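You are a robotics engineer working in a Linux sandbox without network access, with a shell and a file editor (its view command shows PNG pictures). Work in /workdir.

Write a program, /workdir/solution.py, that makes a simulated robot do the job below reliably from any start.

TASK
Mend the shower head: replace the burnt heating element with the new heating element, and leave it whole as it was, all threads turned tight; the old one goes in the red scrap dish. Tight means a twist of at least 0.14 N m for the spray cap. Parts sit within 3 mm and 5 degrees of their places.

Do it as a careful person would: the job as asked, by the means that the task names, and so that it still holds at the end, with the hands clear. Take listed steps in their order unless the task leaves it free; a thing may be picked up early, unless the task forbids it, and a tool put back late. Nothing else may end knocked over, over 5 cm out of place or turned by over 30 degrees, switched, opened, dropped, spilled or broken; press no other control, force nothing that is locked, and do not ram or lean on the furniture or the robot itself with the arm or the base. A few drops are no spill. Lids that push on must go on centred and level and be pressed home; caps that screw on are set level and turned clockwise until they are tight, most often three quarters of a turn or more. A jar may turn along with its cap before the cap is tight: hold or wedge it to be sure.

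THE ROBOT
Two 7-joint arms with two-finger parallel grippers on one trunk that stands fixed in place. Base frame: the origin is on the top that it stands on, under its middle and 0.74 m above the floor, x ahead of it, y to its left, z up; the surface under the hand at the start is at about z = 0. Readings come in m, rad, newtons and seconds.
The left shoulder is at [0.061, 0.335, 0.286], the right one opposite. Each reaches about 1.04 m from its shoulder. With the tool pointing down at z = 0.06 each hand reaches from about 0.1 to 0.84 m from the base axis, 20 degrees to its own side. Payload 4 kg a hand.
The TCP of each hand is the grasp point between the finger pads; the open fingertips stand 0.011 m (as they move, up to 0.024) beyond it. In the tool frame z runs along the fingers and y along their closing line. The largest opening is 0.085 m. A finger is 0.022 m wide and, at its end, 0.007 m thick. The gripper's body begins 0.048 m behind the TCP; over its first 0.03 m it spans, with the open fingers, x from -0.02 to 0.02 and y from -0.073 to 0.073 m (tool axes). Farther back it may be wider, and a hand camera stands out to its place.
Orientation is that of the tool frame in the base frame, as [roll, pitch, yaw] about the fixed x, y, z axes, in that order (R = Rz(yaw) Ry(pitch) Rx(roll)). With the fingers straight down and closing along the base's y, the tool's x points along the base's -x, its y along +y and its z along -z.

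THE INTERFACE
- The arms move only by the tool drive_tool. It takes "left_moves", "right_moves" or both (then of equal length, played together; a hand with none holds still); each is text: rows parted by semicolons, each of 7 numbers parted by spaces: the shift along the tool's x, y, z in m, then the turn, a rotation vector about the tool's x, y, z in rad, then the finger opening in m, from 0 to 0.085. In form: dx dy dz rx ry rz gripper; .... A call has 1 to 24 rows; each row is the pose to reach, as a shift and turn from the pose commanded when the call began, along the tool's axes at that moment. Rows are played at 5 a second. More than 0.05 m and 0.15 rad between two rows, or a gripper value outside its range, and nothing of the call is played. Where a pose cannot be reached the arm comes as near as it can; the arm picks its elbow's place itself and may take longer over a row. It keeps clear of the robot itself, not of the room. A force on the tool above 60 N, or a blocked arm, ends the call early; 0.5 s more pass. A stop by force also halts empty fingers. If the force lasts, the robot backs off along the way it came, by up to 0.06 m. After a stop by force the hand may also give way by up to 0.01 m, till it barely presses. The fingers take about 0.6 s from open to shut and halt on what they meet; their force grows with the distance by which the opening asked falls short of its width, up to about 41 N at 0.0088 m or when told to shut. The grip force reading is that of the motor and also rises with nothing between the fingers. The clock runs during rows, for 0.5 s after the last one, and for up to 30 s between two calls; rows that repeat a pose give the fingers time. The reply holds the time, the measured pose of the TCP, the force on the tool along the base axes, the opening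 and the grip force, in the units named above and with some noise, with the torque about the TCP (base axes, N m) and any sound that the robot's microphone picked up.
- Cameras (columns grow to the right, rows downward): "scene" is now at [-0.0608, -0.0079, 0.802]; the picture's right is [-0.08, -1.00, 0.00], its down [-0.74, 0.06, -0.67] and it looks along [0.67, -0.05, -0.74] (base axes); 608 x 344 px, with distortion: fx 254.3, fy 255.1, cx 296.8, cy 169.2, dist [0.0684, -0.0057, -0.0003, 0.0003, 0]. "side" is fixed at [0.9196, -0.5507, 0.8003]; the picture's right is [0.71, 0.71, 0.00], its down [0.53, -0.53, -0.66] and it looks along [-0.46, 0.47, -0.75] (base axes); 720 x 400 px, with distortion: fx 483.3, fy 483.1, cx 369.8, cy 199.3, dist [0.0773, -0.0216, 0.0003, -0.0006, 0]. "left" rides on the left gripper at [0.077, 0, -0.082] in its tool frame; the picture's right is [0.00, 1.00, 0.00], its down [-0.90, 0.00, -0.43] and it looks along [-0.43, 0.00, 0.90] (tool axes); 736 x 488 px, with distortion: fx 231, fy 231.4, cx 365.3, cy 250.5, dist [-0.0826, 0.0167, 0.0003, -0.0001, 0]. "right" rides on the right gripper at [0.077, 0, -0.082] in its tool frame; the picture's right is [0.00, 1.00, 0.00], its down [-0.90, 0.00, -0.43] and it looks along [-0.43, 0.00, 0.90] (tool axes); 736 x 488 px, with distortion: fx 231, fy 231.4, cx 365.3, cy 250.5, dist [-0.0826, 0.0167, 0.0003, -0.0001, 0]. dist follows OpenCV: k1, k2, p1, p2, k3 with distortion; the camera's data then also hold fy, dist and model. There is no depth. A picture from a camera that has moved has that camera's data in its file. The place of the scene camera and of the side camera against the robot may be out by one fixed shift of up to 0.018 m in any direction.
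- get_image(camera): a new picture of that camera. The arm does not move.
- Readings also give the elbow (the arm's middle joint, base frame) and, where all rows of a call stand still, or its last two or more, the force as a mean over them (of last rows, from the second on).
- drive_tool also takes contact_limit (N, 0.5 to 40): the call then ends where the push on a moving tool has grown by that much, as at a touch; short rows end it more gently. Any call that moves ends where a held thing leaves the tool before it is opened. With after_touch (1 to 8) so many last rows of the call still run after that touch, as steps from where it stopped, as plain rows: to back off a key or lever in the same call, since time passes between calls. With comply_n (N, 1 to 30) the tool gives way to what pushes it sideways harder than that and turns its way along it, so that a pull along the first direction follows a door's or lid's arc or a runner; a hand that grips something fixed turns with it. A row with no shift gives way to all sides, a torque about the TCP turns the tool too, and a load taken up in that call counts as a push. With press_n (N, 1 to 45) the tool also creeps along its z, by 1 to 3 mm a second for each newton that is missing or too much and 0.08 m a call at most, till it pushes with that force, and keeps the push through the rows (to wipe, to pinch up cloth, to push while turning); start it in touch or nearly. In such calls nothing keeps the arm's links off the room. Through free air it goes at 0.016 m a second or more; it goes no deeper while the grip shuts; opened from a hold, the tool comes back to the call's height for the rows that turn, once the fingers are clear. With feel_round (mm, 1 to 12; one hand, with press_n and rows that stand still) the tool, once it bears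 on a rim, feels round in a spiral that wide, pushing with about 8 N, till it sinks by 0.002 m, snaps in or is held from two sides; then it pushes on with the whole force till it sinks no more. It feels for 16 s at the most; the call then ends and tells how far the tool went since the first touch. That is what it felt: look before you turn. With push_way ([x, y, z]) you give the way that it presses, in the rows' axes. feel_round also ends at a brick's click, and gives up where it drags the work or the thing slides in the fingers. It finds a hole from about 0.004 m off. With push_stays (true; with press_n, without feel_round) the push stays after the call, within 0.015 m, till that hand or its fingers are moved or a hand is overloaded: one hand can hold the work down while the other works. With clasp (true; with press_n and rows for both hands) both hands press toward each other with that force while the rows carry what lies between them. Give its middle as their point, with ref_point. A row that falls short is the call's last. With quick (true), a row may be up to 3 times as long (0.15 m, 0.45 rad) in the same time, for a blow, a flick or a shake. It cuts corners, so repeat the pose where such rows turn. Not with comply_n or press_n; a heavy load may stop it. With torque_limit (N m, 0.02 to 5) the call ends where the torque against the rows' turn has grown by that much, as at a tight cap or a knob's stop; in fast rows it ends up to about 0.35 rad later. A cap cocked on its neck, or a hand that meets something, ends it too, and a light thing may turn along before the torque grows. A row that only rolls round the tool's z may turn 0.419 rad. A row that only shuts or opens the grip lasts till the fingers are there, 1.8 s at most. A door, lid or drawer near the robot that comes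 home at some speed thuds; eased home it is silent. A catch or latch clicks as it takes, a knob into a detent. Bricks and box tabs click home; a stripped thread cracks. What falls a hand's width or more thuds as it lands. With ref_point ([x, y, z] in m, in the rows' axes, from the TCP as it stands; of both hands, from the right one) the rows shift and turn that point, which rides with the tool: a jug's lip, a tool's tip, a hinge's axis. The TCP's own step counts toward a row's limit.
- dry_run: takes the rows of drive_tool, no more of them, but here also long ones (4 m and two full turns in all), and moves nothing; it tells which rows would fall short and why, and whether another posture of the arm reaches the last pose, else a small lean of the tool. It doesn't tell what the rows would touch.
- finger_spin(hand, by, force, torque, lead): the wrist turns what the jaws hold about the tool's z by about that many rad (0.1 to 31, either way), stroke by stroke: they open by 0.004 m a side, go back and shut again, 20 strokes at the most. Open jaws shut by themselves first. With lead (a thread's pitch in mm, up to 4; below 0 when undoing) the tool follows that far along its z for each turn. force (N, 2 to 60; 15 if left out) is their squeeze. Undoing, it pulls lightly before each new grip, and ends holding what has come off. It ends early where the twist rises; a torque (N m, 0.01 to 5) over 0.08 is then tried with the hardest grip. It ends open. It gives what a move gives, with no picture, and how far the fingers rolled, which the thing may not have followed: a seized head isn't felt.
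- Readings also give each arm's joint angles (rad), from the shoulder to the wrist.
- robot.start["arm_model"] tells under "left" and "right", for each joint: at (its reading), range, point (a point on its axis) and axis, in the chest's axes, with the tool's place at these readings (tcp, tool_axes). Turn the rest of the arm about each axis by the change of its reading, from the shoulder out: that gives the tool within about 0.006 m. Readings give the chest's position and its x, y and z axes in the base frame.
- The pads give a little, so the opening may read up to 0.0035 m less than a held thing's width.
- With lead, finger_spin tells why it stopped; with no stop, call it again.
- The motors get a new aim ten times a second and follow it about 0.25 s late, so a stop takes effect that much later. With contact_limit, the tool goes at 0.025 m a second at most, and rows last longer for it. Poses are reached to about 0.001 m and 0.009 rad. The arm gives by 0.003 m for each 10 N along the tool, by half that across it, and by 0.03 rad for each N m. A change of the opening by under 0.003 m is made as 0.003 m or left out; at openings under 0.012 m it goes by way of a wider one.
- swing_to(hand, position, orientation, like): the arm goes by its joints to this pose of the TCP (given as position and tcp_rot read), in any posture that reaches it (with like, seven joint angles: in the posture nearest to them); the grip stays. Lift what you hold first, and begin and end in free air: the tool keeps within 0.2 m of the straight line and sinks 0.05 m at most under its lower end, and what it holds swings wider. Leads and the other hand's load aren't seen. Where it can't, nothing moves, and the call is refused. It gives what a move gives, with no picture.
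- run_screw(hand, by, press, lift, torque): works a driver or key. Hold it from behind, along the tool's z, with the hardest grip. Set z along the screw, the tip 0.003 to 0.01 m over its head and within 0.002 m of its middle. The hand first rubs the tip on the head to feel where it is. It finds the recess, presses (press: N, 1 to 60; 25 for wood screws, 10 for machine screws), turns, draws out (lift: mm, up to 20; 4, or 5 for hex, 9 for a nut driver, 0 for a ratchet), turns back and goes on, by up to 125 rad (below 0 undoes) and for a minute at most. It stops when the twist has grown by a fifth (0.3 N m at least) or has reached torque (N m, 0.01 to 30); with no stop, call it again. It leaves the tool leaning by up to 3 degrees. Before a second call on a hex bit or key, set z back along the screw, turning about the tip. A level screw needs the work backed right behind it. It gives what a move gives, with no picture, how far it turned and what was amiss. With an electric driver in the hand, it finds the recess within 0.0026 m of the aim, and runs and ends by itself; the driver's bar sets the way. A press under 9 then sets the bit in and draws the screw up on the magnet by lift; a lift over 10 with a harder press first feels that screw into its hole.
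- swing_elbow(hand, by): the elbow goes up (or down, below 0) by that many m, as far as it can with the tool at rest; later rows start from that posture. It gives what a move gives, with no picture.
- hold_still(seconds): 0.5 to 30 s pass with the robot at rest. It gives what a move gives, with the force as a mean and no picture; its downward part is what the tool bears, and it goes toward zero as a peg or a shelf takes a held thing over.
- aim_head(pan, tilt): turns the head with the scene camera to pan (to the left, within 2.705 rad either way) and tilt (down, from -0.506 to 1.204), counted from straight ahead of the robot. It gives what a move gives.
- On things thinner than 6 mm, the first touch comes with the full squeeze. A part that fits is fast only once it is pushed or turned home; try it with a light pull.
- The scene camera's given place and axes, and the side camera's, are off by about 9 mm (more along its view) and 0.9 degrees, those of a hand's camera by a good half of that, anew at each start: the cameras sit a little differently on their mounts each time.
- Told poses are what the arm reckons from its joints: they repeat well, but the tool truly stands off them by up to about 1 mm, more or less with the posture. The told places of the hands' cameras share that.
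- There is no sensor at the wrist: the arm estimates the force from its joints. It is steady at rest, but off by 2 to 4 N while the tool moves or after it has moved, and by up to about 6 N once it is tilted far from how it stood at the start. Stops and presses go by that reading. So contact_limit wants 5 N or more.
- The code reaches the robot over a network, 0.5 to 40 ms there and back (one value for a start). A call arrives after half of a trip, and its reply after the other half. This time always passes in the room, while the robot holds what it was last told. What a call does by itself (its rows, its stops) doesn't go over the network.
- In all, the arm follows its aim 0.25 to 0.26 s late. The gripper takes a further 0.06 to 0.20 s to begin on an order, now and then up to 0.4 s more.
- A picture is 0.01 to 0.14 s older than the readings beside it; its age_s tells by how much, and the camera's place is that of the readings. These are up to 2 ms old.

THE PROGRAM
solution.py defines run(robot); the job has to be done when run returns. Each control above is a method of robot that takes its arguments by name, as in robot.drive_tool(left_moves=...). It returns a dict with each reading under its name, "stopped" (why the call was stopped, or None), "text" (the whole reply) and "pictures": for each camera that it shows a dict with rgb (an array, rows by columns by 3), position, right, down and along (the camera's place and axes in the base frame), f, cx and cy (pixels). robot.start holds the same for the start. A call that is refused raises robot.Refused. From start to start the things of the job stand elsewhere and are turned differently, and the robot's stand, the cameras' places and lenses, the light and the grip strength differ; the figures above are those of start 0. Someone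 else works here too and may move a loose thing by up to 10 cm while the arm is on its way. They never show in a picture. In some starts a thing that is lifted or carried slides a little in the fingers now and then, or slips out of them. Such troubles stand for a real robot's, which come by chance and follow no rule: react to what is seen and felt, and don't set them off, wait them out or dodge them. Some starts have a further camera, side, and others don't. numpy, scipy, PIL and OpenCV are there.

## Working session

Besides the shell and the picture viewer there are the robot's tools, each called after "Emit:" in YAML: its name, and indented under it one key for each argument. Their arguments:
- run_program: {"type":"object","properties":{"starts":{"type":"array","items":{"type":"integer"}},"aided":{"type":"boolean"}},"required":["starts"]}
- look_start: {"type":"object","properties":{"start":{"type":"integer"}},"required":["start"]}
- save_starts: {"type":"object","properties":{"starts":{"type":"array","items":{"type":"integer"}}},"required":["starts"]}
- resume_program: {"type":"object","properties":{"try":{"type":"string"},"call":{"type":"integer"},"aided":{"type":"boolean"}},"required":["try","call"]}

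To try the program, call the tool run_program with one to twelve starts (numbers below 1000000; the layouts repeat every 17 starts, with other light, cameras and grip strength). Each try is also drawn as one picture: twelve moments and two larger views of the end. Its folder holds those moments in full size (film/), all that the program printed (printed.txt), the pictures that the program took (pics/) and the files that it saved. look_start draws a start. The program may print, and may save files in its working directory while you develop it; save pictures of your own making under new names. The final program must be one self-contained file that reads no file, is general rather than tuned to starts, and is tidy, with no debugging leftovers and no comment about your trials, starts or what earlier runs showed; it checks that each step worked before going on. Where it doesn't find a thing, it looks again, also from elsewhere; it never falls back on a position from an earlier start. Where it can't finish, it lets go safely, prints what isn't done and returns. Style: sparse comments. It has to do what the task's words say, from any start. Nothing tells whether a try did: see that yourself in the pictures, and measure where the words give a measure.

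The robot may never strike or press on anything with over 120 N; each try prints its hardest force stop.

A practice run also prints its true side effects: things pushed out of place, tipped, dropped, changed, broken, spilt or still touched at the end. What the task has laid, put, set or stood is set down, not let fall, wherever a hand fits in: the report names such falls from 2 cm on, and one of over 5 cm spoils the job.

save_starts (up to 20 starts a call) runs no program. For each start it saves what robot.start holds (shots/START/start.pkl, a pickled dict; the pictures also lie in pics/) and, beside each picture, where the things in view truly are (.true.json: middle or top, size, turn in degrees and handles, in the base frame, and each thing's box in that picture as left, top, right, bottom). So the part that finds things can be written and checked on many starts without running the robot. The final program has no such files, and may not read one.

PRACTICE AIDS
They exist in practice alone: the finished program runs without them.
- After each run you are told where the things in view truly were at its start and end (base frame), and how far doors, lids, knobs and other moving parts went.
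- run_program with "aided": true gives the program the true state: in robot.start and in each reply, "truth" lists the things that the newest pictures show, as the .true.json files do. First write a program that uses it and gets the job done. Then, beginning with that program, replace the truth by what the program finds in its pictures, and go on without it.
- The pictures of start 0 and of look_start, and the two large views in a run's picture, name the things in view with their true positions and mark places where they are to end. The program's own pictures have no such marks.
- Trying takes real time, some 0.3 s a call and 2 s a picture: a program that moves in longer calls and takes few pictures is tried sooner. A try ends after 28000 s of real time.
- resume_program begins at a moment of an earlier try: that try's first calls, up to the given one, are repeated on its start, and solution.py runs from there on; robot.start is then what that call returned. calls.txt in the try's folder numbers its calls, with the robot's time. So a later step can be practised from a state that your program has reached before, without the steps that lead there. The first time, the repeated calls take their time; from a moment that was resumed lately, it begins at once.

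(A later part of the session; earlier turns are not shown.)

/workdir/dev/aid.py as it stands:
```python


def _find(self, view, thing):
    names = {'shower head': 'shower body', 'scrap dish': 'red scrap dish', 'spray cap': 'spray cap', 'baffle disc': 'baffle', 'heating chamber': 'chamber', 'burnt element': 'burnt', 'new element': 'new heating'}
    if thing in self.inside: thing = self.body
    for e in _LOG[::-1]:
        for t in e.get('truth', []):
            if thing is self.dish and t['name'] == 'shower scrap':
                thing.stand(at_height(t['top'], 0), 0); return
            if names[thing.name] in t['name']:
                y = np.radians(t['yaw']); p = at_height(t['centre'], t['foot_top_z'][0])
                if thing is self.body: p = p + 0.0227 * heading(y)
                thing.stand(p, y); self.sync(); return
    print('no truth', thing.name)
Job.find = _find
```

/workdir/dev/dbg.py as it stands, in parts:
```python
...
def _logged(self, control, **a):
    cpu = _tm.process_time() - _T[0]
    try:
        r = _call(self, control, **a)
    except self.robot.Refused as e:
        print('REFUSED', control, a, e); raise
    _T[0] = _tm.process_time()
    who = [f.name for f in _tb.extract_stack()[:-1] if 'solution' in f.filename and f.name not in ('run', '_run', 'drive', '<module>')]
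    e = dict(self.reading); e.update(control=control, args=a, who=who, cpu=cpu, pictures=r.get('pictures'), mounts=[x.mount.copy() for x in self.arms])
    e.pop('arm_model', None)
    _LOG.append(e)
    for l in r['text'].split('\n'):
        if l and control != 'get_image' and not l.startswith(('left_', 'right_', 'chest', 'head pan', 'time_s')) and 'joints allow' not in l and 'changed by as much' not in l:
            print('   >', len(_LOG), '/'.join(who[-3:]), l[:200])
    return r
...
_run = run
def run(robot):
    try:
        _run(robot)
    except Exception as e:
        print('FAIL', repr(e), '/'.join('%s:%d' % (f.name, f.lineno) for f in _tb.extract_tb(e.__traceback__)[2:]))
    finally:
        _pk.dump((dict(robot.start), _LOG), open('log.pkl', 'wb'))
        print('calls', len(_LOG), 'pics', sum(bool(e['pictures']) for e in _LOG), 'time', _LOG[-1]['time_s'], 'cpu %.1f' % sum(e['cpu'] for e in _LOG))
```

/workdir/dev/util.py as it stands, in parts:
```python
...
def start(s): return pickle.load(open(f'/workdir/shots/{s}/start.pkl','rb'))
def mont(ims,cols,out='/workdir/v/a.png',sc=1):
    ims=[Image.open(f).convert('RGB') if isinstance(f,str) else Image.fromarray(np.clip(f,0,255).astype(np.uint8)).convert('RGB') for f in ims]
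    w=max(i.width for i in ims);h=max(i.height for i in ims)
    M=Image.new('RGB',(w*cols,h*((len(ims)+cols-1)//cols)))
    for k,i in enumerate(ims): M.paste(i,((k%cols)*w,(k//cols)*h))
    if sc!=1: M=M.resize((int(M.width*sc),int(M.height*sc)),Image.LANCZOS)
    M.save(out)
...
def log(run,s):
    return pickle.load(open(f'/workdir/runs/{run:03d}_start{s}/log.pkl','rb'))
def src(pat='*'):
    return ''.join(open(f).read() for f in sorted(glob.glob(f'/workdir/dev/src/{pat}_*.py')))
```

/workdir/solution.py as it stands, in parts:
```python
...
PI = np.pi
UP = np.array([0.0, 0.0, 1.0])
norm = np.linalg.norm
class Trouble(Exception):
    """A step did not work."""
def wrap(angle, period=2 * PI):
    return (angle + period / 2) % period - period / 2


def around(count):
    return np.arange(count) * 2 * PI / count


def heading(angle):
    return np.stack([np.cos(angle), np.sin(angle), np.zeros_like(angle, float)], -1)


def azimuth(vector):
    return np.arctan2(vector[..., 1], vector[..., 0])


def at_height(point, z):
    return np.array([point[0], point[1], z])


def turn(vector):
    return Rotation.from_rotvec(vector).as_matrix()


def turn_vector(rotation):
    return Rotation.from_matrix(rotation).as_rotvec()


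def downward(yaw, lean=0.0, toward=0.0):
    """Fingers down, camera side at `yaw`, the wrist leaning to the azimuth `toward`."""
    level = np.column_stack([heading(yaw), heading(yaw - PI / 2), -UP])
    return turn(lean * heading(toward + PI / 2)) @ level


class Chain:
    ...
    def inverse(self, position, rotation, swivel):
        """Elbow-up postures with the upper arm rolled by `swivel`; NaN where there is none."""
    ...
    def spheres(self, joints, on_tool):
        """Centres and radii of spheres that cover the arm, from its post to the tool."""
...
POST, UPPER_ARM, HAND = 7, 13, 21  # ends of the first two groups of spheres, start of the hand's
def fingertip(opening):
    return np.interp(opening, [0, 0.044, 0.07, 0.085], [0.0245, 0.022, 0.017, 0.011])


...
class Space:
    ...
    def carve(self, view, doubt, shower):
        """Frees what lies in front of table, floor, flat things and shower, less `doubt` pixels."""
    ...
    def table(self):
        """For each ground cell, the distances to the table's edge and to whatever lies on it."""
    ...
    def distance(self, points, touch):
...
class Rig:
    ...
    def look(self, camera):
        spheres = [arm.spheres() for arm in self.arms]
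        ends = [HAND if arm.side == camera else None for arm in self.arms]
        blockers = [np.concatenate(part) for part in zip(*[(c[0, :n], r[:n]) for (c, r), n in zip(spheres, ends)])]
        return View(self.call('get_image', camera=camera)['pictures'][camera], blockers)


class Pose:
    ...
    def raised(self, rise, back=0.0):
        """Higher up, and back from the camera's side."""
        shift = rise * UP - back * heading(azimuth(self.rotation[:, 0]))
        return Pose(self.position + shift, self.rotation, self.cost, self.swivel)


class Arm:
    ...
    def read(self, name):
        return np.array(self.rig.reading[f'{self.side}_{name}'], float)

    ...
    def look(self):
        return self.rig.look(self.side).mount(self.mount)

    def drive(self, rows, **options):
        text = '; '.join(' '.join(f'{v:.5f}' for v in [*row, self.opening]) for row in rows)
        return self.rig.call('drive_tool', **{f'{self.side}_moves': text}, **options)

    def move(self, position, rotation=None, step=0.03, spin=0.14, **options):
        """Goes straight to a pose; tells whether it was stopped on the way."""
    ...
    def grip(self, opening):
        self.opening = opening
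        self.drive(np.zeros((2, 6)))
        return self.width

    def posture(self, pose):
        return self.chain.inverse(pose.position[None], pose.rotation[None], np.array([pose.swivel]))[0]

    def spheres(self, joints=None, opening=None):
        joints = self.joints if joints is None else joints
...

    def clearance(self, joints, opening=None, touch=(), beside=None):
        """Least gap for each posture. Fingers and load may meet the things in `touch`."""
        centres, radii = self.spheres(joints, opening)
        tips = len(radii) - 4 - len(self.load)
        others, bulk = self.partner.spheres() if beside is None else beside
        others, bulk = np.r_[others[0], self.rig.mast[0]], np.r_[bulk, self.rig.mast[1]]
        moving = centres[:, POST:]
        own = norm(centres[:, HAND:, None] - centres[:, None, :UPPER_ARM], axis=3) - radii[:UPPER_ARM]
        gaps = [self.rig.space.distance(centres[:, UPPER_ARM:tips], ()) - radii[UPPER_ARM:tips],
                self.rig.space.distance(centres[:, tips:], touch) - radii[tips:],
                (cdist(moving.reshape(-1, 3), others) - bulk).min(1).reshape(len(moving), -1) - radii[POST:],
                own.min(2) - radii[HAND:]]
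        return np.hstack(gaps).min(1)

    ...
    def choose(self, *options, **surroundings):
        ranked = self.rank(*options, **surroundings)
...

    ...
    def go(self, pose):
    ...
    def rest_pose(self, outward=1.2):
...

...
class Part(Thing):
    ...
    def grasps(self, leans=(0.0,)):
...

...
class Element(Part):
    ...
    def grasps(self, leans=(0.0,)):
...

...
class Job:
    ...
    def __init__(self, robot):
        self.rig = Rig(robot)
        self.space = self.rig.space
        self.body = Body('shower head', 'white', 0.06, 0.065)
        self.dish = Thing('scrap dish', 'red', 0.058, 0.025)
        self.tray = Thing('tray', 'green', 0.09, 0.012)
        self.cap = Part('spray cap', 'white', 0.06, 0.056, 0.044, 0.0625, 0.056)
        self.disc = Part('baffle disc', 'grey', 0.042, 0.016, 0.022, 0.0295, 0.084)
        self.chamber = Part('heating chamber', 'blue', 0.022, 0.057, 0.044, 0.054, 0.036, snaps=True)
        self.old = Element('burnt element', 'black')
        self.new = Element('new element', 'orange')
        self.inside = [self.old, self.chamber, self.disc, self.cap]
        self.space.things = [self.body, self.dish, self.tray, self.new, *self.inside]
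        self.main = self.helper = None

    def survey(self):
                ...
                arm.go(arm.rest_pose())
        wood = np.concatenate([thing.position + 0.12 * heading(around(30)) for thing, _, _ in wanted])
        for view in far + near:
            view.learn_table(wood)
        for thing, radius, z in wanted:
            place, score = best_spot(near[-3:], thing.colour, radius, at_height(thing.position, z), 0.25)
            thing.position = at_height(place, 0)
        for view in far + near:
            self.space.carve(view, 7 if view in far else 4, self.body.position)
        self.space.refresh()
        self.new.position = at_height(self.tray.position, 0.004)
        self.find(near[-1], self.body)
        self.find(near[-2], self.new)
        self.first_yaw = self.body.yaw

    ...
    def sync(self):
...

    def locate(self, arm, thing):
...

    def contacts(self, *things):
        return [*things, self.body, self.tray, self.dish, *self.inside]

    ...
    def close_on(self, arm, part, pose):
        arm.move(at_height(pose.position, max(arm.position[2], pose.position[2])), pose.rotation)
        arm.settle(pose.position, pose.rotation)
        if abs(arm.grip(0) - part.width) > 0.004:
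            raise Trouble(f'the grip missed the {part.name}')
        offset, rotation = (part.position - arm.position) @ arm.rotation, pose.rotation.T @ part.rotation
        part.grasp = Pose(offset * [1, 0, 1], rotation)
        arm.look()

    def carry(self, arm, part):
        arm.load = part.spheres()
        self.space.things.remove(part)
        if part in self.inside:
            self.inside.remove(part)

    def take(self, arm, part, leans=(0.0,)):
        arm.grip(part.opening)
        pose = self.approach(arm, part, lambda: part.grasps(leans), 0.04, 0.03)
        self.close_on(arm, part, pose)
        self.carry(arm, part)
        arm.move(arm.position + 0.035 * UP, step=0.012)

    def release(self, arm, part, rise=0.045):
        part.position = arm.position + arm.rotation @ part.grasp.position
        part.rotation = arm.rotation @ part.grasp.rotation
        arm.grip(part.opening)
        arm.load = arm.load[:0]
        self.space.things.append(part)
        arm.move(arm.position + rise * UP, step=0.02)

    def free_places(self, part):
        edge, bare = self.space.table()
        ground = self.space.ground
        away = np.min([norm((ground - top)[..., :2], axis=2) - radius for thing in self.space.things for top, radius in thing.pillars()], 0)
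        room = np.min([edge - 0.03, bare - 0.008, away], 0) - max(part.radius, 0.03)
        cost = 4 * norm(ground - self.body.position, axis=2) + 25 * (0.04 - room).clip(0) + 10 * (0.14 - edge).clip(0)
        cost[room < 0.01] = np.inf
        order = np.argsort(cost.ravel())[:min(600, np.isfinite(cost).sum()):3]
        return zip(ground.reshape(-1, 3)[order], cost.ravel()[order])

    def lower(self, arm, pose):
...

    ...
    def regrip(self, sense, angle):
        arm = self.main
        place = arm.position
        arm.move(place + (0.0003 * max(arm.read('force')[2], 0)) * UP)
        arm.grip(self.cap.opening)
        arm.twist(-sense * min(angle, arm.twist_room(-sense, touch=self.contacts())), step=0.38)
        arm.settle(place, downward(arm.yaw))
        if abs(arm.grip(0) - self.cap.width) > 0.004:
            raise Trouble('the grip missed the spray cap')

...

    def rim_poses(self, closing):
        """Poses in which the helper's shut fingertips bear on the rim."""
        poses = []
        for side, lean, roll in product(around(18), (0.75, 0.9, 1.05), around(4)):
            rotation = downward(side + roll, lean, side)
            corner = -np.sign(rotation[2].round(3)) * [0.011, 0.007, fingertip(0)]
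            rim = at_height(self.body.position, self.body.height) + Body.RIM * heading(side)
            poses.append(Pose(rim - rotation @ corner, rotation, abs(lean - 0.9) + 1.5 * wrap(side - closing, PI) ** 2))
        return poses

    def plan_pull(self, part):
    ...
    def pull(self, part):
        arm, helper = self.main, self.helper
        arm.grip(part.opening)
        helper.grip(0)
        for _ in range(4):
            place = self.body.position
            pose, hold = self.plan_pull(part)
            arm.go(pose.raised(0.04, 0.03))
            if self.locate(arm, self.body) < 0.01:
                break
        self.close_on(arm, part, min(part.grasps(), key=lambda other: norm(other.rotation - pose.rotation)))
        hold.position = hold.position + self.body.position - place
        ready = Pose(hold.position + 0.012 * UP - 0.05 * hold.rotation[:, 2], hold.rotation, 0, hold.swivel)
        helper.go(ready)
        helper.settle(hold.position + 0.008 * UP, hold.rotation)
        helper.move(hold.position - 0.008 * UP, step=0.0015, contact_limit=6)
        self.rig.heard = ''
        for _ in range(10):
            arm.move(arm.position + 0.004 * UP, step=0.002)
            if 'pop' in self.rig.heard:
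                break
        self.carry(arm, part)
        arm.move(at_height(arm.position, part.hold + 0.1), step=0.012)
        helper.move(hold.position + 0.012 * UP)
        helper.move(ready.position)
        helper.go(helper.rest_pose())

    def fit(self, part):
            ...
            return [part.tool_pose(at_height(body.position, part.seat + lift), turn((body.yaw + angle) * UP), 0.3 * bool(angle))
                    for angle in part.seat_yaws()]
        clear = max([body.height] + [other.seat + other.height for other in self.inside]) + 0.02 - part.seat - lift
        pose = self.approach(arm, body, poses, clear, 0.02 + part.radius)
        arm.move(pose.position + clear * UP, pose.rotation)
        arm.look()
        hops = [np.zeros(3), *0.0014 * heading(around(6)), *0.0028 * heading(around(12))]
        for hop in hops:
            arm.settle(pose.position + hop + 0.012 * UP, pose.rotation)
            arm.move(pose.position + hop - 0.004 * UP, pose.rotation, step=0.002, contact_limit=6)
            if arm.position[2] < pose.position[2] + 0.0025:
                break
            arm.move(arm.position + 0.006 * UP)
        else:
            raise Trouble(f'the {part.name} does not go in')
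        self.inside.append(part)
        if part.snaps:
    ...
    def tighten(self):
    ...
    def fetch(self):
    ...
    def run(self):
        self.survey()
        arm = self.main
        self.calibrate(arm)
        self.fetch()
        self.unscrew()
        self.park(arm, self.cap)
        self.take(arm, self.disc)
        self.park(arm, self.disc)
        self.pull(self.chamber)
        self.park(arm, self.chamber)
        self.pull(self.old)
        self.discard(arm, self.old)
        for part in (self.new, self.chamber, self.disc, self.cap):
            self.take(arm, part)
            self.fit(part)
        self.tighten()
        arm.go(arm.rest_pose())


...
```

```bash
cd /workdir/dev; python3 - <<'EOF'
s=open('dbg.py').read()
s=s.replace('''def run(robot):
''','''class _Replay:
    def __init__(s, robot, path, n):
        s.robot, s.n, s.k = robot, n, 0
        s.start, s.log = _pk.load(open(path, 'rb')); s.Refused = getattr(robot, 'Refused', KeyError)
    def __getattr__(s, name):
        def f(**a):
            if s.k >= min(s.n, len(s.log)): return getattr(s.robot, name)(**a)
            e = s.log[s.k]; s.k += 1
            assert e['control'] == name, (s.k, name, e['control'])
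            return e
        return f
_RESUME = None
def run(robot):
    if _RESUME: robot = _Replay(robot, '/workdir/runs/%s/log.pkl' % _RESUME[0], _RESUME[1])
''')
open('dbg.py','w').write(s)
EOF
cat > off.py <<'EOF'
from util import *
exec(compile(src()+open('dbg.py').read()+open('aid.py').read(),'solution','exec'))
def replay(t,n=9999):
    J=Job(_Replay(None,f'/workdir/runs/{t}/log.pkl',n))
    try: J.run()
    except Exception as e: print('end',repr(e))
    return J
EOF
cat > t5.py <<'EOF'
exec(open('off.py').read())
J=replay('023_start16');h=J.helper
print(h.joints,h.position,h.clearance(h.joints),h.clearance(h.posture(h.rest_pose())))
c,r=h.spheres();print(np.c_[c[0],J.space.distance(c,())[0]-r][13:32])
EOF
python3 t5.py; python3 lg.py 23 49 120 128
cat > x.py <<'EOF'
_RESUME=('023_start49',121)
def pull(self, part):
        arm, helper = self.main, self.helper
        arm.grip(part.opening)
        helper.grip(0)
        place = self.body.position
        pose, hold = self.plan_pull(part)
        arm.go(pose.raised(0.04, 0.03))
        self.locate(arm, self.body)
        self.close_on(arm, part, min(part.grasps(), key=lambda other: norm(other.rotation - pose.rotation)))
        hold.position = hold.position + self.body.position - place
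        print(hold.rotation, arm.rotation[:,1])
        ready = Pose(hold.position + 0.012 * UP - 0.05 * hold.rotation[:, 2], hold.rotation, 0, hold.swivel)
        helper.go(ready)
        for d in (0,.003,.006,.009,.012):
            helper.move(hold.position + 0.004 * UP+d*hold.rotation[:,2], hold.rotation); print(d,(helper.position-hold.position-.004*UP)@hold.rotation,helper.read('force'))
        helper.move(helper.position - 0.012 * UP, step=0.0015, contact_limit=6)
        helper.look();arm.look();self.rig.look('scene')
        self.rig.heard = ''
        for _ in range(14):
            arm.drive([[0,0,-.003,0,0,0]]); print(arm.position,arm.read('force'),helper.position,helper.read('force'))
            if 'pop' in self.rig.heard: break
        raise Trouble('x')
Job.pull=pull
EOF
cat src/*.py dbg.py aid.py x.py > ../solution.py
```

```text
   > 116 pull/move heard: pop
end Trouble('the left arm finds no free way')
[ 1.564  0.951 -0.005  1.564  1.25   1.154 -0.869] [ 0.3284 -0.1967  0.12  ] [-0.0013] [0.0953]
[[ 0.0418 -0.0125  0.5303  0.047 ]
 [ 0.0938 -0.0123  0.5301  0.0528]
 [ 0.0664 -0.0492  0.4793  0.0495]
 [ 0.0651 -0.0861  0.4283  0.0483]
 [ 0.0637 -0.1229  0.3774  0.0358]
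 [ 0.0623 -0.1598  0.3265  0.0321]
 [ 0.0546 -0.1813  0.2644  0.0457]
 [ 0.0674 -0.212   0.2866  0.015 ]
 [ 0.1037 -0.1966  0.2506  0.0342]
 [ 0.1384 -0.1966  0.2306  0.0445]
 [ 0.173  -0.1967  0.2106  0.0669]
 [ 0.2076 -0.1967  0.1905  0.0949]
 [ 0.2423 -0.1967  0.1705  0.1015]
 [ 0.2646 -0.2819  0.2032  0.1264]
 [ 0.2511 -0.2818  0.1799  0.1142]
 [ 0.238  -0.2816  0.1573  0.1051]
 [ 0.2245 -0.2815  0.134   0.0873]
 [ 0.2118 -0.2467  0.1878  0.0851]
 [ 0.2919 -0.1969  0.1765  0.1183]]
120 214 pull/close_on/grip r 248.1 305.8 90.0 y-30 w43.7 F-1,-0,-2   B(247,306,0,110,0) H(247,306,36,110,0)
121 214 close_on/look/look r 248.1 305.8 90.0 y-30 w43.7 F-1,-0,-2   
122 218 pull/go/swing l 303.7 401.8 119.7 y-30 w0.0 F-0,1,0   
123 220 pull/settle/move l 281.3 365.6 91.4 y-30 w0.0 F0,-0,-1   
124 220 pull/settle/move l 282.6 365.8 91.9 y-30 w0.0 F0,-0,-1   
125 221 pull/settle/move l 281.5 364.3 91.2 y-30 w0.0 F-0,-1,-1   
126 222 pull/settle/move l 282.0 365.6 90.9 y-30 w0.0 F-0,-1,-0   
127 224 pull/move l 282.6 365.2 81.0 y-30 w0.0 F-1,-0,2  STOP 
128 225 pull/move r 248.0 305.0 90.9 y-30 w43.7 F-1,0,-8   B(247,305,0,110,0) H(247,305,37,110,0)
```

Emit:
resume_program:
  try: "023_start49"
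  call: 121
  aided: true

```text
start 49: the program ran to its end; ended at 236 s after 24 calls; force stops 0; side effects: shower cup is still touched; shower body is still touched; picture: runs/024_start49/film.png
truly, at the start (base frame, m): shower body middle [0.25, 0.281, 0.033], turned 103.0 degrees; new heating element middle [0.328, 0.535, 0.026], turned 69.0 degrees; spray cap middle [0.245, 0.303, 0.084], turned 103.0 degrees; shower scrap top [0.212, 0.086, 0.004], turned 83.0 degrees; red scrap dish middle [0.212, 0.086, 0.013], turned 83.0 degrees; small green tray middle [0.328, 0.535, 0.006], turned 69.0 degrees
truly, at the end (base frame, m): shower body middle [0.251, 0.277, 0.042], turned 108.0 degrees; baffle disc middle [0.121, 0.211, 0.008], turned 45.0 degrees; new heating element middle [0.33, 0.135, 0.022], turned 69.0 degrees; heating chamber middle [0.245, 0.3, 0.073], turned 108.0 degrees; spray cap middle [0.346, 0.014, 0.028], turned -97.0 degrees; shower scrap top [0.212, 0.086, 0.004], turned 83.0 degrees; small green tray middle [0.328, 0.535, 0.006], turned 69.0 degrees; red scrap dish middle [0.212, 0.086, 0.013], turned 83.0 degrees; shower leaflet middle [-0.124, 0.32, 0.133], turned 84.0 degrees; yellow t-shirt middle [0.138, 0.75, 0.022], its own corners (two of the hem, then the upper outer ends) [[0.189, 0.773, 0.003], [0.134, 0.744, 0.002], [0.106, 0.812, 0.001], [0.182, 0.635, 0.002]], the middle of its top edge [0.093, 0.715, 0.002], 22% lying open
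[[ 0.866  -0.2488 -0.4337]
 [-0.5    -0.4309 -0.7512]
 [ 0.      0.8674 -0.4976]] [-0.4969 -0.8678  0.0006]
0 [ 0.0002 -0.0002  0.0005] [-1.   0.5 -0.1]
0.003 [ 0.0002 -0.0003  0.0024] [-0.7  1.  -0.5]
0.006 [-0.0008  0.      0.0056] [-0.6  0.5  0.2]
0.009 [0.0002 0.0006 0.0095] [-1.   0.   0.1]
0.012 [0.0002 0.0008 0.0098] [0.2 1.5 5.2]
[0.2478 0.305  0.0908] [ 0.3  2.8 -5.4] [0.2767 0.3561 0.0834] [-1.6  0.6  0.7]
[0.2474 0.3054 0.0921] [ 1.2  2.  -8.9] [0.2766 0.3564 0.0844] [-1.9  1.1  3.7]
[0.2474 0.3045 0.0938] [  1.    3.1 -12.2] [0.2765 0.3557 0.0858] [-2.1 -0.5  6.9]
[0.2478 0.3045 0.0949] [  0.4   2.8 -15.5] [0.2767 0.3555 0.0863] [-1.7 -1.1  8.1]
[0.2473 0.3043 0.0952] [  2.5   2.  -15.5] [0.2762 0.3552 0.0863] [-2.5 -1.6  8.2]
[0.2475 0.3037 0.0955] [  2.    2.9 -14.7] [0.2761 0.3548 0.0865] [-2.2 -2.3  8.3]
[0.247  0.3032 0.0963] [  2.    4.6 -16. ] [0.2759 0.3538 0.0867] [-2.4 -3.5  9.5]
[0.2468 0.3029 0.0968] [  3.    5.5 -16.7] [0.2756 0.3535 0.0869] [-3.  -4.2  9.8]
[0.2468 0.3021 0.0969] [  2.7   5.1 -17. ] [0.2754 0.3532 0.0872] [-2.9 -5.   9.8]
[0.2468 0.3022 0.0967] [  3.4   6.3 -17. ] [0.2754 0.3533 0.087 ] [-3.2 -5.3  9.1]
[0.2465 0.3016 0.0973] [  3.1   7.1 -17.5] [0.2751 0.3527 0.0873] [-3.3 -6.   9.6]
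[0.2465 0.3013 0.0978] [  2.    7.5 -17.6] [0.2751 0.352  0.0873] [-3.2 -7.2  9.3]
   > 144 pull stops so far: 1
   > 144 pull stopped in row 1 (right hand): the arm was blocked; the commanded pose is now the measured one
[0.2464 0.3017 0.0977] [ 1.8  0.2 -5.9] [0.2752 0.352  0.0872] [-1.4  0.  -1.9]
   > 145 pull stops so far: 1
[0.2461 0.301  0.0983] [ 1.4  1.1 -6.5] [0.2747 0.3517 0.0881] [-1.9 -1.   0.9]
FAIL Trouble('x') run:892/pull:988
calls 145 pics 33 time 236.4 cpu 4.1
```

```bash
cd /workdir/dev
cat > t6.py <<'EOF'
from util import *
from scipy.spatial.transform import Rotation as Rot
np.set_printoptions(precision=1)
for r,s in ((23,16),):
    S,L=log(r,s)
    for k in range(22,100):
        e,p=L[k],L[k-1];A=e['args']
        if 'right_moves' in A:
            row=np.array(A['right_moves'].split(';')[-1].split(),float)
            R0=Rot.from_euler('xyz',p['right_tcp_rot']);R1=Rot.from_euler('xyz',e['right_tcp_rot'])
            d=np.array(e['right_position'])-p['right_position']-R0.apply(row[:3]);w=(R1*(R0*Rot.from_rotvec(row[3:6])).inv()).as_rotvec()
            print(k+1,'/'.join(e['who'][-2:]),'cmd %.1f %.0f'%(1000*np.linalg.norm(row[:3]),1000*np.linalg.norm(row[3:6])),'res',d*1000,w*1000)
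EOF
python3 t6.py
```

```text
26 calibrate/grip cmd 0.0 0 res [ 0.3 -0.1 -0.1] [0.9 0.3 0.4]
29 go/move cmd 89.2 3 res [-0.2  0.1  0.6] [ 2.1 -3.5  0.6]
38 go/move cmd 29.1 5 res [0.  0.1 0.4] [-5.8  1.1 -7.4]
40 unscrew/grip cmd 0.0 0 res [-0.2 -0.1 -0.3] [0. 0. 0.]
41 go/move cmd 14.9 9 res [-0.7 -0.4  0. ] [ 3.2 -7.6  0.6]
43 unscrew/twist cmd 0.0 2250 res [ 0.9  1.4 -0.4] [-5.8  4.5 -0. ]
45 close_on/move cmd 1.0 4 res [-0.6 -0.6  0.9] [ 7.  -2.6  1. ]
46 settle/move cmd 35.5 8 res [ 0.1 -0.  -0.7] [-1.4  4.8  1. ]
47 settle/move cmd 0.7 5 res [-0.1 -0.1  0.3] [-1.9 -5.   1. ]
48 settle/move cmd 0.3 5 res [ 0.2 -0.3  0.3] [-1.3  4.9  2. ]
49 settle/move cmd 0.5 5 res [-0.1 -0.1  0.1] [-2.6 -3.2  1. ]
50 close_on/grip cmd 0.0 0 res [-0.2  0.2  0. ] [ 0.7 -1.9 -0. ]
52 screw/twist cmd 0.3 600 res [ 1.1 -0.1 -3. ] [ 7.4  0.7 -6. ]
54 screw/twist cmd 2.6 5350 res [0.4 0.1 0.4] [-4.8 -0.6 -2.8]
55 regrip/move cmd 3.1 0 res [-0.1  0.  -3.1] [0. 0. 0.]
56 regrip/grip cmd 0.0 0 res [-1.6  0.2 -2.3] [-0.3  8.   9. ]
57 regrip/twist cmd 0.0 4728 res [ 0.1  0.2 -0.4] [ 2.6 -9.6 -9.6]
58 settle/move cmd 3.2 7 res [-0.2  0.2  0.4] [-5.1  5.5  2. ]
59 settle/move cmd 0.5 8 res [ 0.1  0.2 -0.2] [ 5.  -3.5  2. ]
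60 settle/move cmd 0.3 6 res [0.4 0.  0.3] [-2.   3.6  2. ]
61 settle/move cmd 0.5 5 res [ 0.4 -0.3  0.3] [-2.   1.6  2. ]
62 regrip/grip cmd 0.0 0 res [-0.1  0.   0.1] [0. 0. 0.]
63 screw/twist cmd 2.1 4378 res [ 0.6  0.4 -0.3] [ 6.7 -5.2 -3.6]
65 unscrew/move cmd 64.0 0 res [-0.8 -0.  -4.1] [-0.3  2.2  2. ]
68 go/move cmd 62.9 11 res [-0.3 -0.4 -0.4] [-2.1 -1.4 -3. ]
70 lower/move cmd 22.6 4 res [-0.2 -0.1  0.2] [-2.1 -1.4  5. ]
71 lower/move cmd 20.2 6 res [0.3 0.3 5.7] [ 5.3 -1.8 -5. ]
72 release/grip cmd 0.0 0 res [0.1 0.  0. ] [0. 0. 0.]
73 release/move cmd 45.0 0 res [ 0.   0.  -0.3] [ 0.9 -0.3  1. ]
74 take/grip cmd 0.0 0 res [-0.1 -0.2  0. ] [-0.9  0.3 -2. ]
78 close_on/move cmd 30.4 5 res [-0.2  1.3 -0.6] [-2.1 -6.9  0. ]
79 settle/move cmd 39.5 7 res [ 0.1 -1.3  0.2] [-0.4  2.5  0. ]
80 settle/move cmd 1.4 3 res [0.  1.  0.4] [-0.5  0.3  0. ]
81 settle/move cmd 1.0 1 res [-0.2  0.1  0.1] [-0.4  2.5  0. ]
82 close_on/grip cmd 0.0 0 res [ 0.  -0.1 -0.1] [ 6.7 -2.7 -0. ]
84 take/move cmd 35.0 0 res [-0.  -0.2  0.3] [ 0. -0.  0.]
88 lower/move cmd 23.1 2 res [-0.7 -0.5  0.1] [-1.4 -1.5  0. ]
89 lower/move cmd 20.1 2 res [ 0.4 -0.1  8.2] [-1.4 -1.5  0. ]
90 release/grip cmd 0.0 0 res [ 0.1  0.  -0.1] [0. 0. 0.]
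91 release/move cmd 45.0 0 res [-0.1  0.4  0.1] [1.5 4.9 0. ]
92 pull/grip cmd 0.0 0 res [ 0.  -0.2  0. ] [1.  1.7 0. ]
97 close_on/move cmd 30.2 5 res [0.  0.7 0.3] [-2.   1.6  4.2]
98 settle/move cmd 40.4 5 res [ 0.  -0.6 -0.5] [-2.   3.6  4.2]
99 settle/move cmd 0.8 6 res [-0.1 -0.2  0.4] [ 7.   1.6 -4.8]
100 settle/move cmd 0.5 9 res [-0.7  0.1 -0.5] [-2.  -3.6  2.2]
```

```bash
cd /workdir/dev/src
python3 - <<'EOF'
import re
def rep(s,a,b):
    assert a in s,a
    return s.replace(a,b)
def sub(s,name,new):
    m=re.search(r'^    def %s\(.*?(?=^    def |^\n\n|\Z)'%name,s,re.S|re.M); assert m,name
    tail='\n' if s[m.end():m.end()+8]=='    def ' and new else ''
    return s[:m.start()]+new+tail+s[m.end():]
open('../ed.py','w').write('''import re
class F:
    def __init__(s,n):
        import glob
        s.f=glob.glob('/workdir/dev/src/%s_*.py'%n)[0]; s.s=open(s.f).read()
    def rep(s,a,b):
        assert a in s.s,a
        s.s=s.s.replace(a,b); return s.w()
    def sub(s,name,new,cls=None):
        o=s.s.index('class '+cls) if cls else 0
        m=re.compile(r'^    def %s\\(.*?\\n(?=\\n    def |\\n\\n|\\Z)'%name,re.S|re.M).search(s.s,o); assert m,name
        s.s=s.s[:m.start()]+new.lstrip('\\n')+s.s[m.end()+(not new):]; return s.w()
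    def w(s): open(s.f,'w').write(s.s); return s
''')
EOF
cd ..; python3 - <<'EOF'
from ed import F
e=F('e')
e.sub('raised','''
    def raised(self, rise, back=0.0, out=0.0):
        """Higher up, back from the camera's side and drawn out along the fingers."""
        shift = rise * UP - back * heading(azimuth(self.rotation[..., 0])) - out * self.rotation[..., 2]
        return Pose(self.position + shift, self.rotation, self.cost, self.swivel)
''')
e.sub('settle','''
    def settle(self, pose, tip=np.zeros(3)):
        """Goes straight to a pose and trims it till the point `tip` of the tool is in place."""
        self.move(pose.position, pose.rotation, step=0.02)
        for _ in range(4):
            miss = pose.position - self.position + (pose.rotation - self.rotation) @ tip
            if norm(miss * [1, 1, 0.5]) < 0.0003:
                return
            self.move(self.position + 0.75 * miss)
        if norm(miss) > 0.003:
            raise Trouble(f'the {self.side} hand does not reach its place')
''')
e.sub('rank','''
    def rank(self, poses, shifts=((0,),), **surroundings):
        """Those poses that the arm can take when raised by each of the shifts, the easiest first."""
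        poses = [Pose(p.position, p.rotation, p.cost + 0.3 * abs(s), s) for p in poses for s in self.SWIVELS]
        for shift in shifts:
            if not poses:
                break
            batch = Pose(*map(np.array, zip(*[(p.position, p.rotation, p.cost, p.swivel) for p in poses]))).raised(*shift)
            joints = self.chain.inverse(batch.position, batch.rotation, batch.swivel)
            slack, gaps = self.chain.slack(joints), np.zeros(len(poses))
            if (slack > 0.04).any():
                gaps[slack > 0.04] = self.clearance(joints[slack > 0.04], **surroundings)
            strain = 2 * (0.3 - slack).clip(0) + 1200 * (0.04 - gaps).clip(0) ** 2 + 0.03 * abs(joints - self.joints).max(1)
            for pose, cost in zip(poses, strain):
                pose.cost += cost / len(shifts)
            poses = [pose for pose, gap in zip(poses, gaps) if gap > 0.003]
        return sorted(poses, key=lambda pose: pose.cost)
''')
e.rep('''        moving = centres[:, POST:]
''','''        moving = centres[:, POST:tips if touch else None]
''')
e.rep("reshape(len(moving), -1) - radii[POST:],","reshape(len(moving), -1) - radii[POST:][:moving.shape[1]],")
EOF
cat > src/f_things.py <<'EOF'
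class Thing:
    """A thing on the table; `position` is the middle of its foot."""

    def __init__(self, name, colour, radius, height):
        self.name, self.colour, self.radius, self.height = name, colour, radius, height
        self.position, self.rotation = np.zeros(3), np.eye(3)

    yaw = property(lambda self: azimuth(self.rotation[:, 0]))
    middle = property(lambda self: self.position + self.rotation[:, 2] * self.height / 2)

    def stand(self, position, yaw):
        self.position, self.rotation = position, turn(yaw * UP)

    def pillars(self):
        """Tops and radii of upright cylinders that hold it."""
        return [(self.middle + UP * self.height / 2, self.radius)]


class Part(Thing):
    """`width` is gripped with the TCP `hold` above the foot; in the body the foot is at `seat`."""

    def __init__(self, name, colour, radius, height, width, hold, seat=0.0, snaps=False):
        super().__init__(name, colour, radius, height)
        self.width, self.hold, self.seat, self.snaps = width, hold, seat, snaps
        self.opening = width + 0.024
        self.grasp = None

    def grasps(self, leans=(0.0,)):
        return [Pose(self.position + self.hold * UP, downward(yaw)) for yaw in around(24)]

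    def span(self, rotation):
        return self.width

    def seat_yaws(self):
        return around(24)

    def tool_pose(self, position, rotation, cost=0.0):
        """Where the tool has to be to bring the held part to a pose."""
        tool = rotation @ self.grasp.rotation.T
        return Pose(position - tool @ self.grasp.position, tool, cost)

    def outline(self):
        """Centres of 1 cm spheres round its top and foot."""
        rings = np.concatenate([top + (radius - 0.008) * heading(around(8)) for top, radius in self.pillars()])
        return np.r_[rings - 0.009 * UP, rings * [1, 1, 0] + (self.position[2] + 0.009) * UP]


class Element(Part):
    def __init__(self, name, colour):
        super().__init__(name, colour, 0.014, 0.043, 0.014, 0.0535, 0.036, snaps=True)

    def grasps(self, leans=(0.0,)):
        poses = []
        for quarter, lean in product(range(4), leans):
            yaw = self.yaw + quarter * PI / 2
            rotation = downward(yaw, lean, yaw + PI)
            position = self.position + (self.hold - 0.016) * UP - 0.016 * rotation[:, 2]
            poses.append(Pose(position, rotation, 2 * abs(lean) + 2 * bool(lean) + 0.3 * (quarter % 2)))
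        return poses

    def span(self, rotation):
        return 0.02 if abs(rotation[:, 1] @ self.rotation[:, 0]) > 0.7 else self.width

    def seat_yaws(self):
        return around(2)


class Body(Part):
    """The shower head with the parts that are in it. It is carried by the knob of its cap."""

    PITCH, THREAD = 0.003, 3 * PI

    def __init__(self, parts):
        super().__init__('shower head', 'white', 0.06, 0.065, 0.044, 0.1185)
        self.parts = parts

    def stand(self, position, yaw):
        super().stand(position, yaw)
        for part in self.parts:
            part.stand(at_height(position, part.seat), yaw)

    def pillars(self):
        pipe_and_wires = [(self.position + self.rotation @ [x, 0, 0.035], 0.018) for x in (-0.11, -0.08, 0.07)]
        return super().pillars() + pipe_and_wires + [pillar for part in self.parts for pillar in part.pillars()]

    def rim_poses(self, closing):
        """Poses in which shut fingertips hook over the rim, best in line with `closing`."""
        poses = []
        for side, lean, roll in product(around(18), (0.8, 1.0, 1.2), around(4)):
            rotation = downward(side + roll, lean, side)
            corner = -np.sign(rotation[2].round(3)) * [0.011, 0.007, fingertip(0) - 0.004]
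            rim = at_height(self.position, self.height) + 0.05 * heading(side)
            poses.append(Pose(rim - rotation @ corner, rotation, abs(lean - 1.05) + 1.5 * wrap(side - closing, PI) ** 2))
        return poses


EOF
python3 - <<'EOF'
from ed import F
h=F('h')
h.rep("        self.body = Body('shower head', 'white', 0.06, 0.065)\n","")
h.rep('''        self.inside = [self.old, self.chamber, self.disc, self.cap]
        self.space.things = [self.body, self.dish, self.tray, self.new, *self.inside]''','''        self.body = Body([self.old, self.chamber, self.disc, self.cap])
        self.space.things = [self.body, self.dish, self.tray, self.new]''')
h.rep("self.first_yaw = self.body.yaw","self.home = Pose(self.body.position, self.body.rotation)")
h.sub('sync','').sub('rim_poses','')
h.rep("self.tray, self.dish, *self.inside]","self.tray, self.dish]").rep("self.inside","self.body.parts").rep("            self.sync()\n","            body.stand(body.position, body.yaw)\n")
h.rep("arm.settle(pose.position, pose.rotation)","arm.settle(pose)").rep("arm.settle(place, downward(arm.yaw))","arm.settle(Pose(place, downward(arm.yaw)))")
h.rep("arm.settle(pose.position + hop + 0.012 * UP, pose.rotation)","arm.settle(Pose(pose.position + hop + 0.012 * UP, pose.rotation), part.grasp.position)")
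h.sub('carry','''
    def carry(self, arm, part):
        centres = (part.outline() - arm.position) @ arm.rotation
        arm.load = np.column_stack([centres, np.full(len(centres), 0.01)])
        (self.body.parts if part in self.body.parts else self.space.things).remove(part)
''')
h.rep("        self.space.things.append(part)\n","        if part not in self.body.parts:\n            self.space.things.append(part)\n")
h.sub('free_places','''
    def free_places(self, part, reach, spacing):
        """Bare places on the table with their costs, near the shower head and in the main arm's reach."""
        edge, bare = self.space.table()
        ground = self.space.ground
        distance = lambda point: norm((ground - point)[..., :2], axis=2)
        away = np.min([distance(top) - radius for thing in self.space.things if thing is not part for top, radius in thing.pillars()], 0)
        room = np.min([edge - 0.03, bare - 0.008, away], 0) - max(part.radius, 0.03)
        cost = 3 * distance(self.body.position) + 25 * (0.04 - room).clip(0) + 10 * (0.14 - edge).clip(0)
        out = distance(self.main.chain.shoulder)
        cost[(room < 0.01) | (out < reach[0]) | (out > reach[1])] = np.inf
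        while np.isfinite(cost.min()):
            place = ground.reshape(-1, 3)[cost.argmin()]
            yield place, cost.min()
            cost[distance(place) < spacing] = np.inf
''')
h.sub('park','''
    def set_down(self, arm, part, poses):
        self.lower(arm, arm.choose(poses, [(0,), (0.045, 0.03)], touch=[part]))
        self.release(arm, part)
        part.stand(at_height(part.position, 0), part.yaw)

    def park(self, arm, part):
        yaw = azimuth((arm.rotation @ part.grasp.rotation)[:, 0])
        self.set_down(arm, part, [part.tool_pose(place, turn((yaw + angle) * UP), cost + 0.1 * abs(wrap(angle)))
                                  for (place, cost), angle in product(self.free_places(part, (0.28, 0.67), 0.04), around(6))])

    def bring_near(self):
        """Moves the shower head to where the arm is strong enough to pull and both hands have room."""
        arm, body, home = self.main, self.body, self.home
        sites = [(place, cost + 1) for place, cost in self.free_places(body, (0.32, 0.5), 0.06)][:10]
        sites.append((home.position, 40 * max(norm((home.position - arm.chain.shoulder)[:2]) - 0.5, 0)))
        options = []
        for place, cost in sites:
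            body.stand(place, body.yaw)
            options += [(cost + plan[0], place) for plan in self.pull_plans(self.chamber)[:1]]
        body.stand(home.position, body.yaw)
        print('sites', [(round(c, 1), p[:2].round(2).tolist()) for c, p in options])
        if not options:
            raise Trouble('there is no place to work at')
        place = min(options, key=lambda option: option[0])[1]
        if place is not home.position:
            self.take(arm, body)
            self.set_down(arm, body, [body.tool_pose(place, turn(angle * UP) @ home.rotation, 0.3 * abs(wrap(angle))) for angle in around(18)])

    def put_back(self):
        arm, body, home = self.main, self.body, self.home
        if norm(body.position - home.position) > 0.02 or norm(turn_vector(body.rotation.T @ home.rotation)) > 0.2:
            self.take(arm, body)
            self.set_down(arm, body, [body.tool_pose(home.position, turn(angle * UP) @ home.rotation, 9 * abs(angle)) for angle in (0, 0.2, -0.2)])
''')
h.sub('plan_pull','''
    def pull_plans(self, part):
        """Costs of grips on a part with holds on the rim that go with them, the best first."""
        arm, plans, contacts = self.main, [], self.contacts()
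        shifts = [(0.005,), (0.012, 0, 0.04)]
        post = [v[..., :POST, :] if v.ndim > 1 else v[:POST] for v in arm.spheres()]
        holds = self.helper.rank(self.body.rim_poses(), shifts, opening=0, touch=contacts, beside=post)
        holds = list({id(hold.position): hold for hold in holds[::-1]}.values())
        for pose in arm.rank(part.grasps(), [(0,), (0.06,), (0.04, 0.03)], opening=part.opening, touch=contacts)[:30]:
            if not holds or plans and pose.cost + min(hold.cost for hold in holds) > plans[0][0]:
                break
            centres, radii = arm.spheres([arm.posture(pose.raised(rise)) for rise in (0, 0.05)], part.width)
            skew = lambda hold: 1.5 * wrap(azimuth(hold.rotation[:, 2]) - azimuth(pose.rotation[:, 1]), PI) ** 2
            fitting = sorted(holds, key=lambda hold: hold.cost + skew(hold))[:30]
            fitting = [Pose(hold.position, hold.rotation, skew(hold) + abs(hold.rotation[2, 2] + 0.5)) for hold in fitting]
            for hold in self.helper.rank(fitting, shifts, opening=0, touch=contacts, beside=(centres.reshape(1, -1, 3), np.tile(radii, 2)))[:1]:
                plans = sorted(plans + [(pose.cost + hold.cost, pose, hold)], key=lambda plan: plan[0])
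        return plans
''')
h.rep('''            pose, hold = self.plan_pull(part)
''','''            plans = self.pull_plans(part)
            if not plans:
                raise Trouble('the two hands have no room at the shower head')
            _, pose, hold = plans[0]
''')
h.rep("ready = Pose(hold.position + 0.012 * UP - 0.05 * hold.rotation[:, 2], hold.rotation, 0, hold.swivel)","ready = hold.raised(0.012, out=0.04)")
h.rep("helper.settle(hold.position + 0.008 * UP, hold.rotation)","helper.move(hold.position + 0.008 * UP, hold.rotation, step=0.015)")
h.rep('''                break
        self.carry(arm, part)''','''                break
        else:
            raise Trouble(f'the {part.name} does not come off')
        self.carry(arm, part)''')
h.rep('''        self.fetch()
''','''        self.bring_near()
        self.fetch()
''').rep('''        self.tighten()
''','''        self.tighten()
        self.put_back()
''')
h.rep('''            self.space.carve(view, 7 if view in far else 4, self.body.position)
''','''            self.space.carve(view, 7 if view in far else 4, self.body.position)
        self.space.wood[norm(self.space.ground - self.body.position, axis=2) < 0.125] += 0.01
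''')
F('f').rep("def rim_poses(self, closing):","def rim_poses(self):").rep(", best in line with `closing`","").rep(", abs(lean - 1.05) + 1.5 * wrap(side - closing, PI) ** 2","")
s=open('aid.py').read().replace('self.inside','self.body.parts').replace(' self.sync();','');open('aid.py','w').write(s)
EOF
cat src/*.py dbg.py aid.py > ../solution.py
```

```text
(no output)
```

Emit:
run_program:
  starts: [16,49,34,36]
  aided: true

```text
start 16: the program ran to its end; ended at 81 s after 38 calls; force stops 0; side effects: none; picture: runs/025_start16/film.png
truly, at the start (base frame, m): shower body middle [0.426, -0.212, 0.033], turned 49.0 degrees; new heating element middle [0.662, -0.285, 0.026], turned -3.0 degrees; spray cap middle [0.441, -0.195, 0.084], turned 49.0 degrees; shower scrap top [0.22, -0.218, 0.004], turned -1.0 degrees; shower leaflet middle [0.468, 0.157, 0.133], turned 4.0 degrees; small green tray middle [0.662, -0.285, 0.006], turned -3.0 degrees; red scrap dish middle [0.22, -0.218, 0.013], turned -1.0 degrees
truly, at the end (base frame, m): shower body middle [0.426, -0.212, 0.033], turned 49.0 degrees; new heating element middle [0.662, -0.285, 0.026], turned -3.0 degrees; spray cap middle [0.441, -0.195, 0.084], turned 49.0 degrees; shower scrap top [0.22, -0.218, 0.004], turned -1.0 degrees; red scrap dish middle [0.22, -0.218, 0.013], turned -1.0 degrees; small green tray middle [0.662, -0.285, 0.006], turned -3.0 degrees; shower leaflet middle [0.468, 0.157, 0.133], turned 4.0 degrees
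sites []
FAIL Trouble('there is no place to work at') run:943/bring_near:768
calls 38 pics 16 time 80.6 cpu 1.5

start 49: the program ran to its end; ended at 77 s after 39 calls; force stops 0; side effects: none; picture: runs/025_start49/film.png
truly, at the start (base frame, m): shower body middle [0.25, 0.281, 0.033], turned 103.0 degrees; new heating element middle [0.328, 0.535, 0.026], turned 69.0 degrees; spray cap middle [0.245, 0.303, 0.084], turned 103.0 degrees; shower scrap top [0.212, 0.086, 0.004], turned 83.0 degrees; red scrap dish middle [0.212, 0.086, 0.013], turned 83.0 degrees; small green tray middle [0.328, 0.535, 0.006], turned 69.0 degrees
truly, at the end (base frame, m): shower body middle [0.25, 0.281, 0.033], turned 103.0 degrees; new heating element middle [0.328, 0.535, 0.026], turned 69.0 degrees; spray cap middle [0.245, 0.303, 0.084], turned 103.0 degrees; shower scrap top [0.212, 0.086, 0.004], turned 83.0 degrees; red scrap dish middle [0.212, 0.086, 0.013], turned 83.0 degrees; small green tray middle [0.328, 0.535, 0.006], turned 69.0 degrees; shower leaflet middle [-0.124, 0.32, 0.133], turned 84.0 degrees
sites []
FAIL Trouble('there is no place to work at') run:943/bring_near:768
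calls 39 pics 16 time 77.2 cpu 1.4

start 34: the program ran to its end; ended at 84 s after 39 calls; force stops 0; side effects: none; picture: runs/025_start34/film.png
truly, at the start (base frame, m): shower body middle [0.615, -0.154, 0.033], turned 38.0 degrees; new heating element middle [0.841, -0.154, 0.026], turned 24.0 degrees; spray cap middle [0.633, -0.14, 0.084], turned 38.0 degrees; shower scrap top [0.431, -0.183, 0.004], turned 6.0 degrees; red scrap dish middle [0.431, -0.183, 0.013], turned 6.0 degrees; shower leaflet middle [0.665, 0.151, 0.133], turned -11.0 degrees
truly, at the end (base frame, m): shower body middle [0.615, -0.154, 0.033], turned 38.0 degrees; new heating element middle [0.841, -0.154, 0.026], turned 24.0 degrees; spray cap middle [0.633, -0.14, 0.084], turned 38.0 degrees; shower scrap top [0.431, -0.183, 0.004], turned 6.0 degrees; red scrap dish middle [0.431, -0.183, 0.013], turned 6.0 degrees; small green tray middle [0.841, -0.154, 0.006], turned 24.0 degrees; shower leaflet middle [0.665, 0.151, 0.133], turned -11.0 degrees
sites []
FAIL Trouble('there is no place to work at') run:943/bring_near:768
calls 39 pics 16 time 84.3 cpu 1.5

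start 36: the program ran to its end; ended at 83 s after 39 calls; force stops 0; side effects: none; picture: runs/025_start36/film.png
truly, at the start (base frame, m): shower body middle [0.577, -0.024, 0.033], turned 31.0 degrees; new heating element middle [0.673, 0.204, 0.026], turned 10.0 degrees; spray cap middle [0.596, -0.012, 0.084], turned 31.0 degrees; shower scrap top [0.363, -0.089, 0.004], turned 55.0 degrees; shower leaflet middle [0.308, 0.275, 0.133], turned 32.0 degrees; red scrap dish middle [0.363, -0.089, 0.013], turned 55.0 degrees; small green tray middle [0.673, 0.204, 0.006], turned 10.0 degrees
truly, at the end (base frame, m): shower body middle [0.577, -0.024, 0.033], turned 31.0 degrees; new heating element middle [0.673, 0.204, 0.026], turned 10.0 degrees; spray cap middle [0.596, -0.012, 0.084], turned 31.0 degrees; shower scrap top [0.363, -0.089, 0.004], turned 55.0 degrees; small green tray middle [0.673, 0.204, 0.006], turned 10.0 degrees; red scrap dish middle [0.363, -0.089, 0.013], turned 55.0 degrees; shower leaflet middle [0.308, 0.275, 0.133], turned 32.0 degrees
truly, parts that move: syrup box flap turns from 0 (shut) to 150 (open) degrees: 4 at the start, 4 to 4 on the way, 4 at the end
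sites []
FAIL Trouble('there is no place to work at') run:943/bring_near:768
calls 39 pics 16 time 82.9 cpu 1.4
```

```bash
cd /workdir/dev; python3 - <<'EOF'
from ed import F
h=F('h')
h.rep('''        options = []
        for place, cost in sites:''','''        options, parts = [], body.parts
        body.parts = [self.chamber]
        for place, cost in sites:''').rep('''        body.stand(home.position, body.yaw)
''','''        body.parts = parts
        body.stand(home.position, body.yaw)
''')
EOF
cat >> off.py <<'EOF'
def mapimg(J):
    sp=J.space;edge,bare=sp.table();h=(sp.taken*sp.grid[...,2]).max(2)
    a=np.dstack([h/.48*255,(edge>0)*100+(np.minimum(edge,bare)>0)*80,sp.taken[...,12]*255])
    for p in [t.position for t in sp.things]+[x.chain.shoulder for x in J.rig.arms]: i,j=((p-sp.ORIGIN)/sp.CELL).round().astype(int)[:2];a[i-1:i+2,j-1:j+2]=255
    return a[::-1,::-1][5:105,20:140]
EOF
cat > t5.py <<'EOF'
exec(open('off.py').read())
import time
ims=[]
for s in (16,49,34,36):
    t=time.time();J=replay('025_start%d'%s);print(time.time()-t);ims.append(mapimg(J))
mont(ims,4,sc=3.5)
EOF
python3 t5.py
```

```text
sites [(np.float64(1.9), [0.43, -0.2]), (np.float64(1.9), [0.5, -0.18]), (np.float64(2.1), [0.43, -0.14]), (np.float64(2.0), [0.45, -0.26]), (np.float64(2.0), [0.38, -0.18]), (np.float64(2.3), [0.39, -0.24]), (np.float64(2.1), [0.5, -0.12]), (np.float64(2.6), [0.38, -0.12]), (np.float64(2.4), [0.43, -0.07]), (np.float64(2.5), [0.36, -0.06]), (np.float64(0.9), [0.44, -0.19])]
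end AttributeError("'NoneType' object has no attribute 'drive_tool'")
3.6471681594848633
sites [(np.float64(2.6), [0.34, 0.01]), (np.float64(2.6), [0.29, -0.04]), (np.float64(2.7), [0.34, -0.06]), (np.float64(2.8), [0.3, -0.1]), (np.float64(2.8), [0.34, 0.07]), (np.float64(3.0), [0.36, -0.12]), (np.float64(7.2), [0.24, 0.3])]
end AttributeError("'NoneType' object has no attribute 'drive_tool'")
3.3125016689300537
sites [(np.float64(2.1), [0.56, -0.27]), (np.float64(3.0), [0.38, -0.01]), (np.float64(4.2), [0.39, 0.04]), (np.float64(2.8), [0.5, -0.3]), (np.float64(4.8), [0.63, -0.14])]
end AttributeError("'NoneType' object has no attribute 'drive_tool'")
2.60917067527771
sites [(np.float64(2.8), [0.34, 0.07]), (np.float64(2.7), [0.22, -0.01]), (np.float64(2.9), [0.27, 0.03]), (np.float64(2.9), [0.5, -0.1]), (np.float64(3.0), [0.17, 0.0]), (np.float64(3.1), [0.38, -0.22]), (np.float64(4.9), [0.12, 0.04]), (np.float64(3.4), [0.43, -0.2]), (np.float64(5.6), [0.6, -0.01])]
end AttributeError("'NoneType' object has no attribute 'drive_tool'")
3.5363059043884277
```

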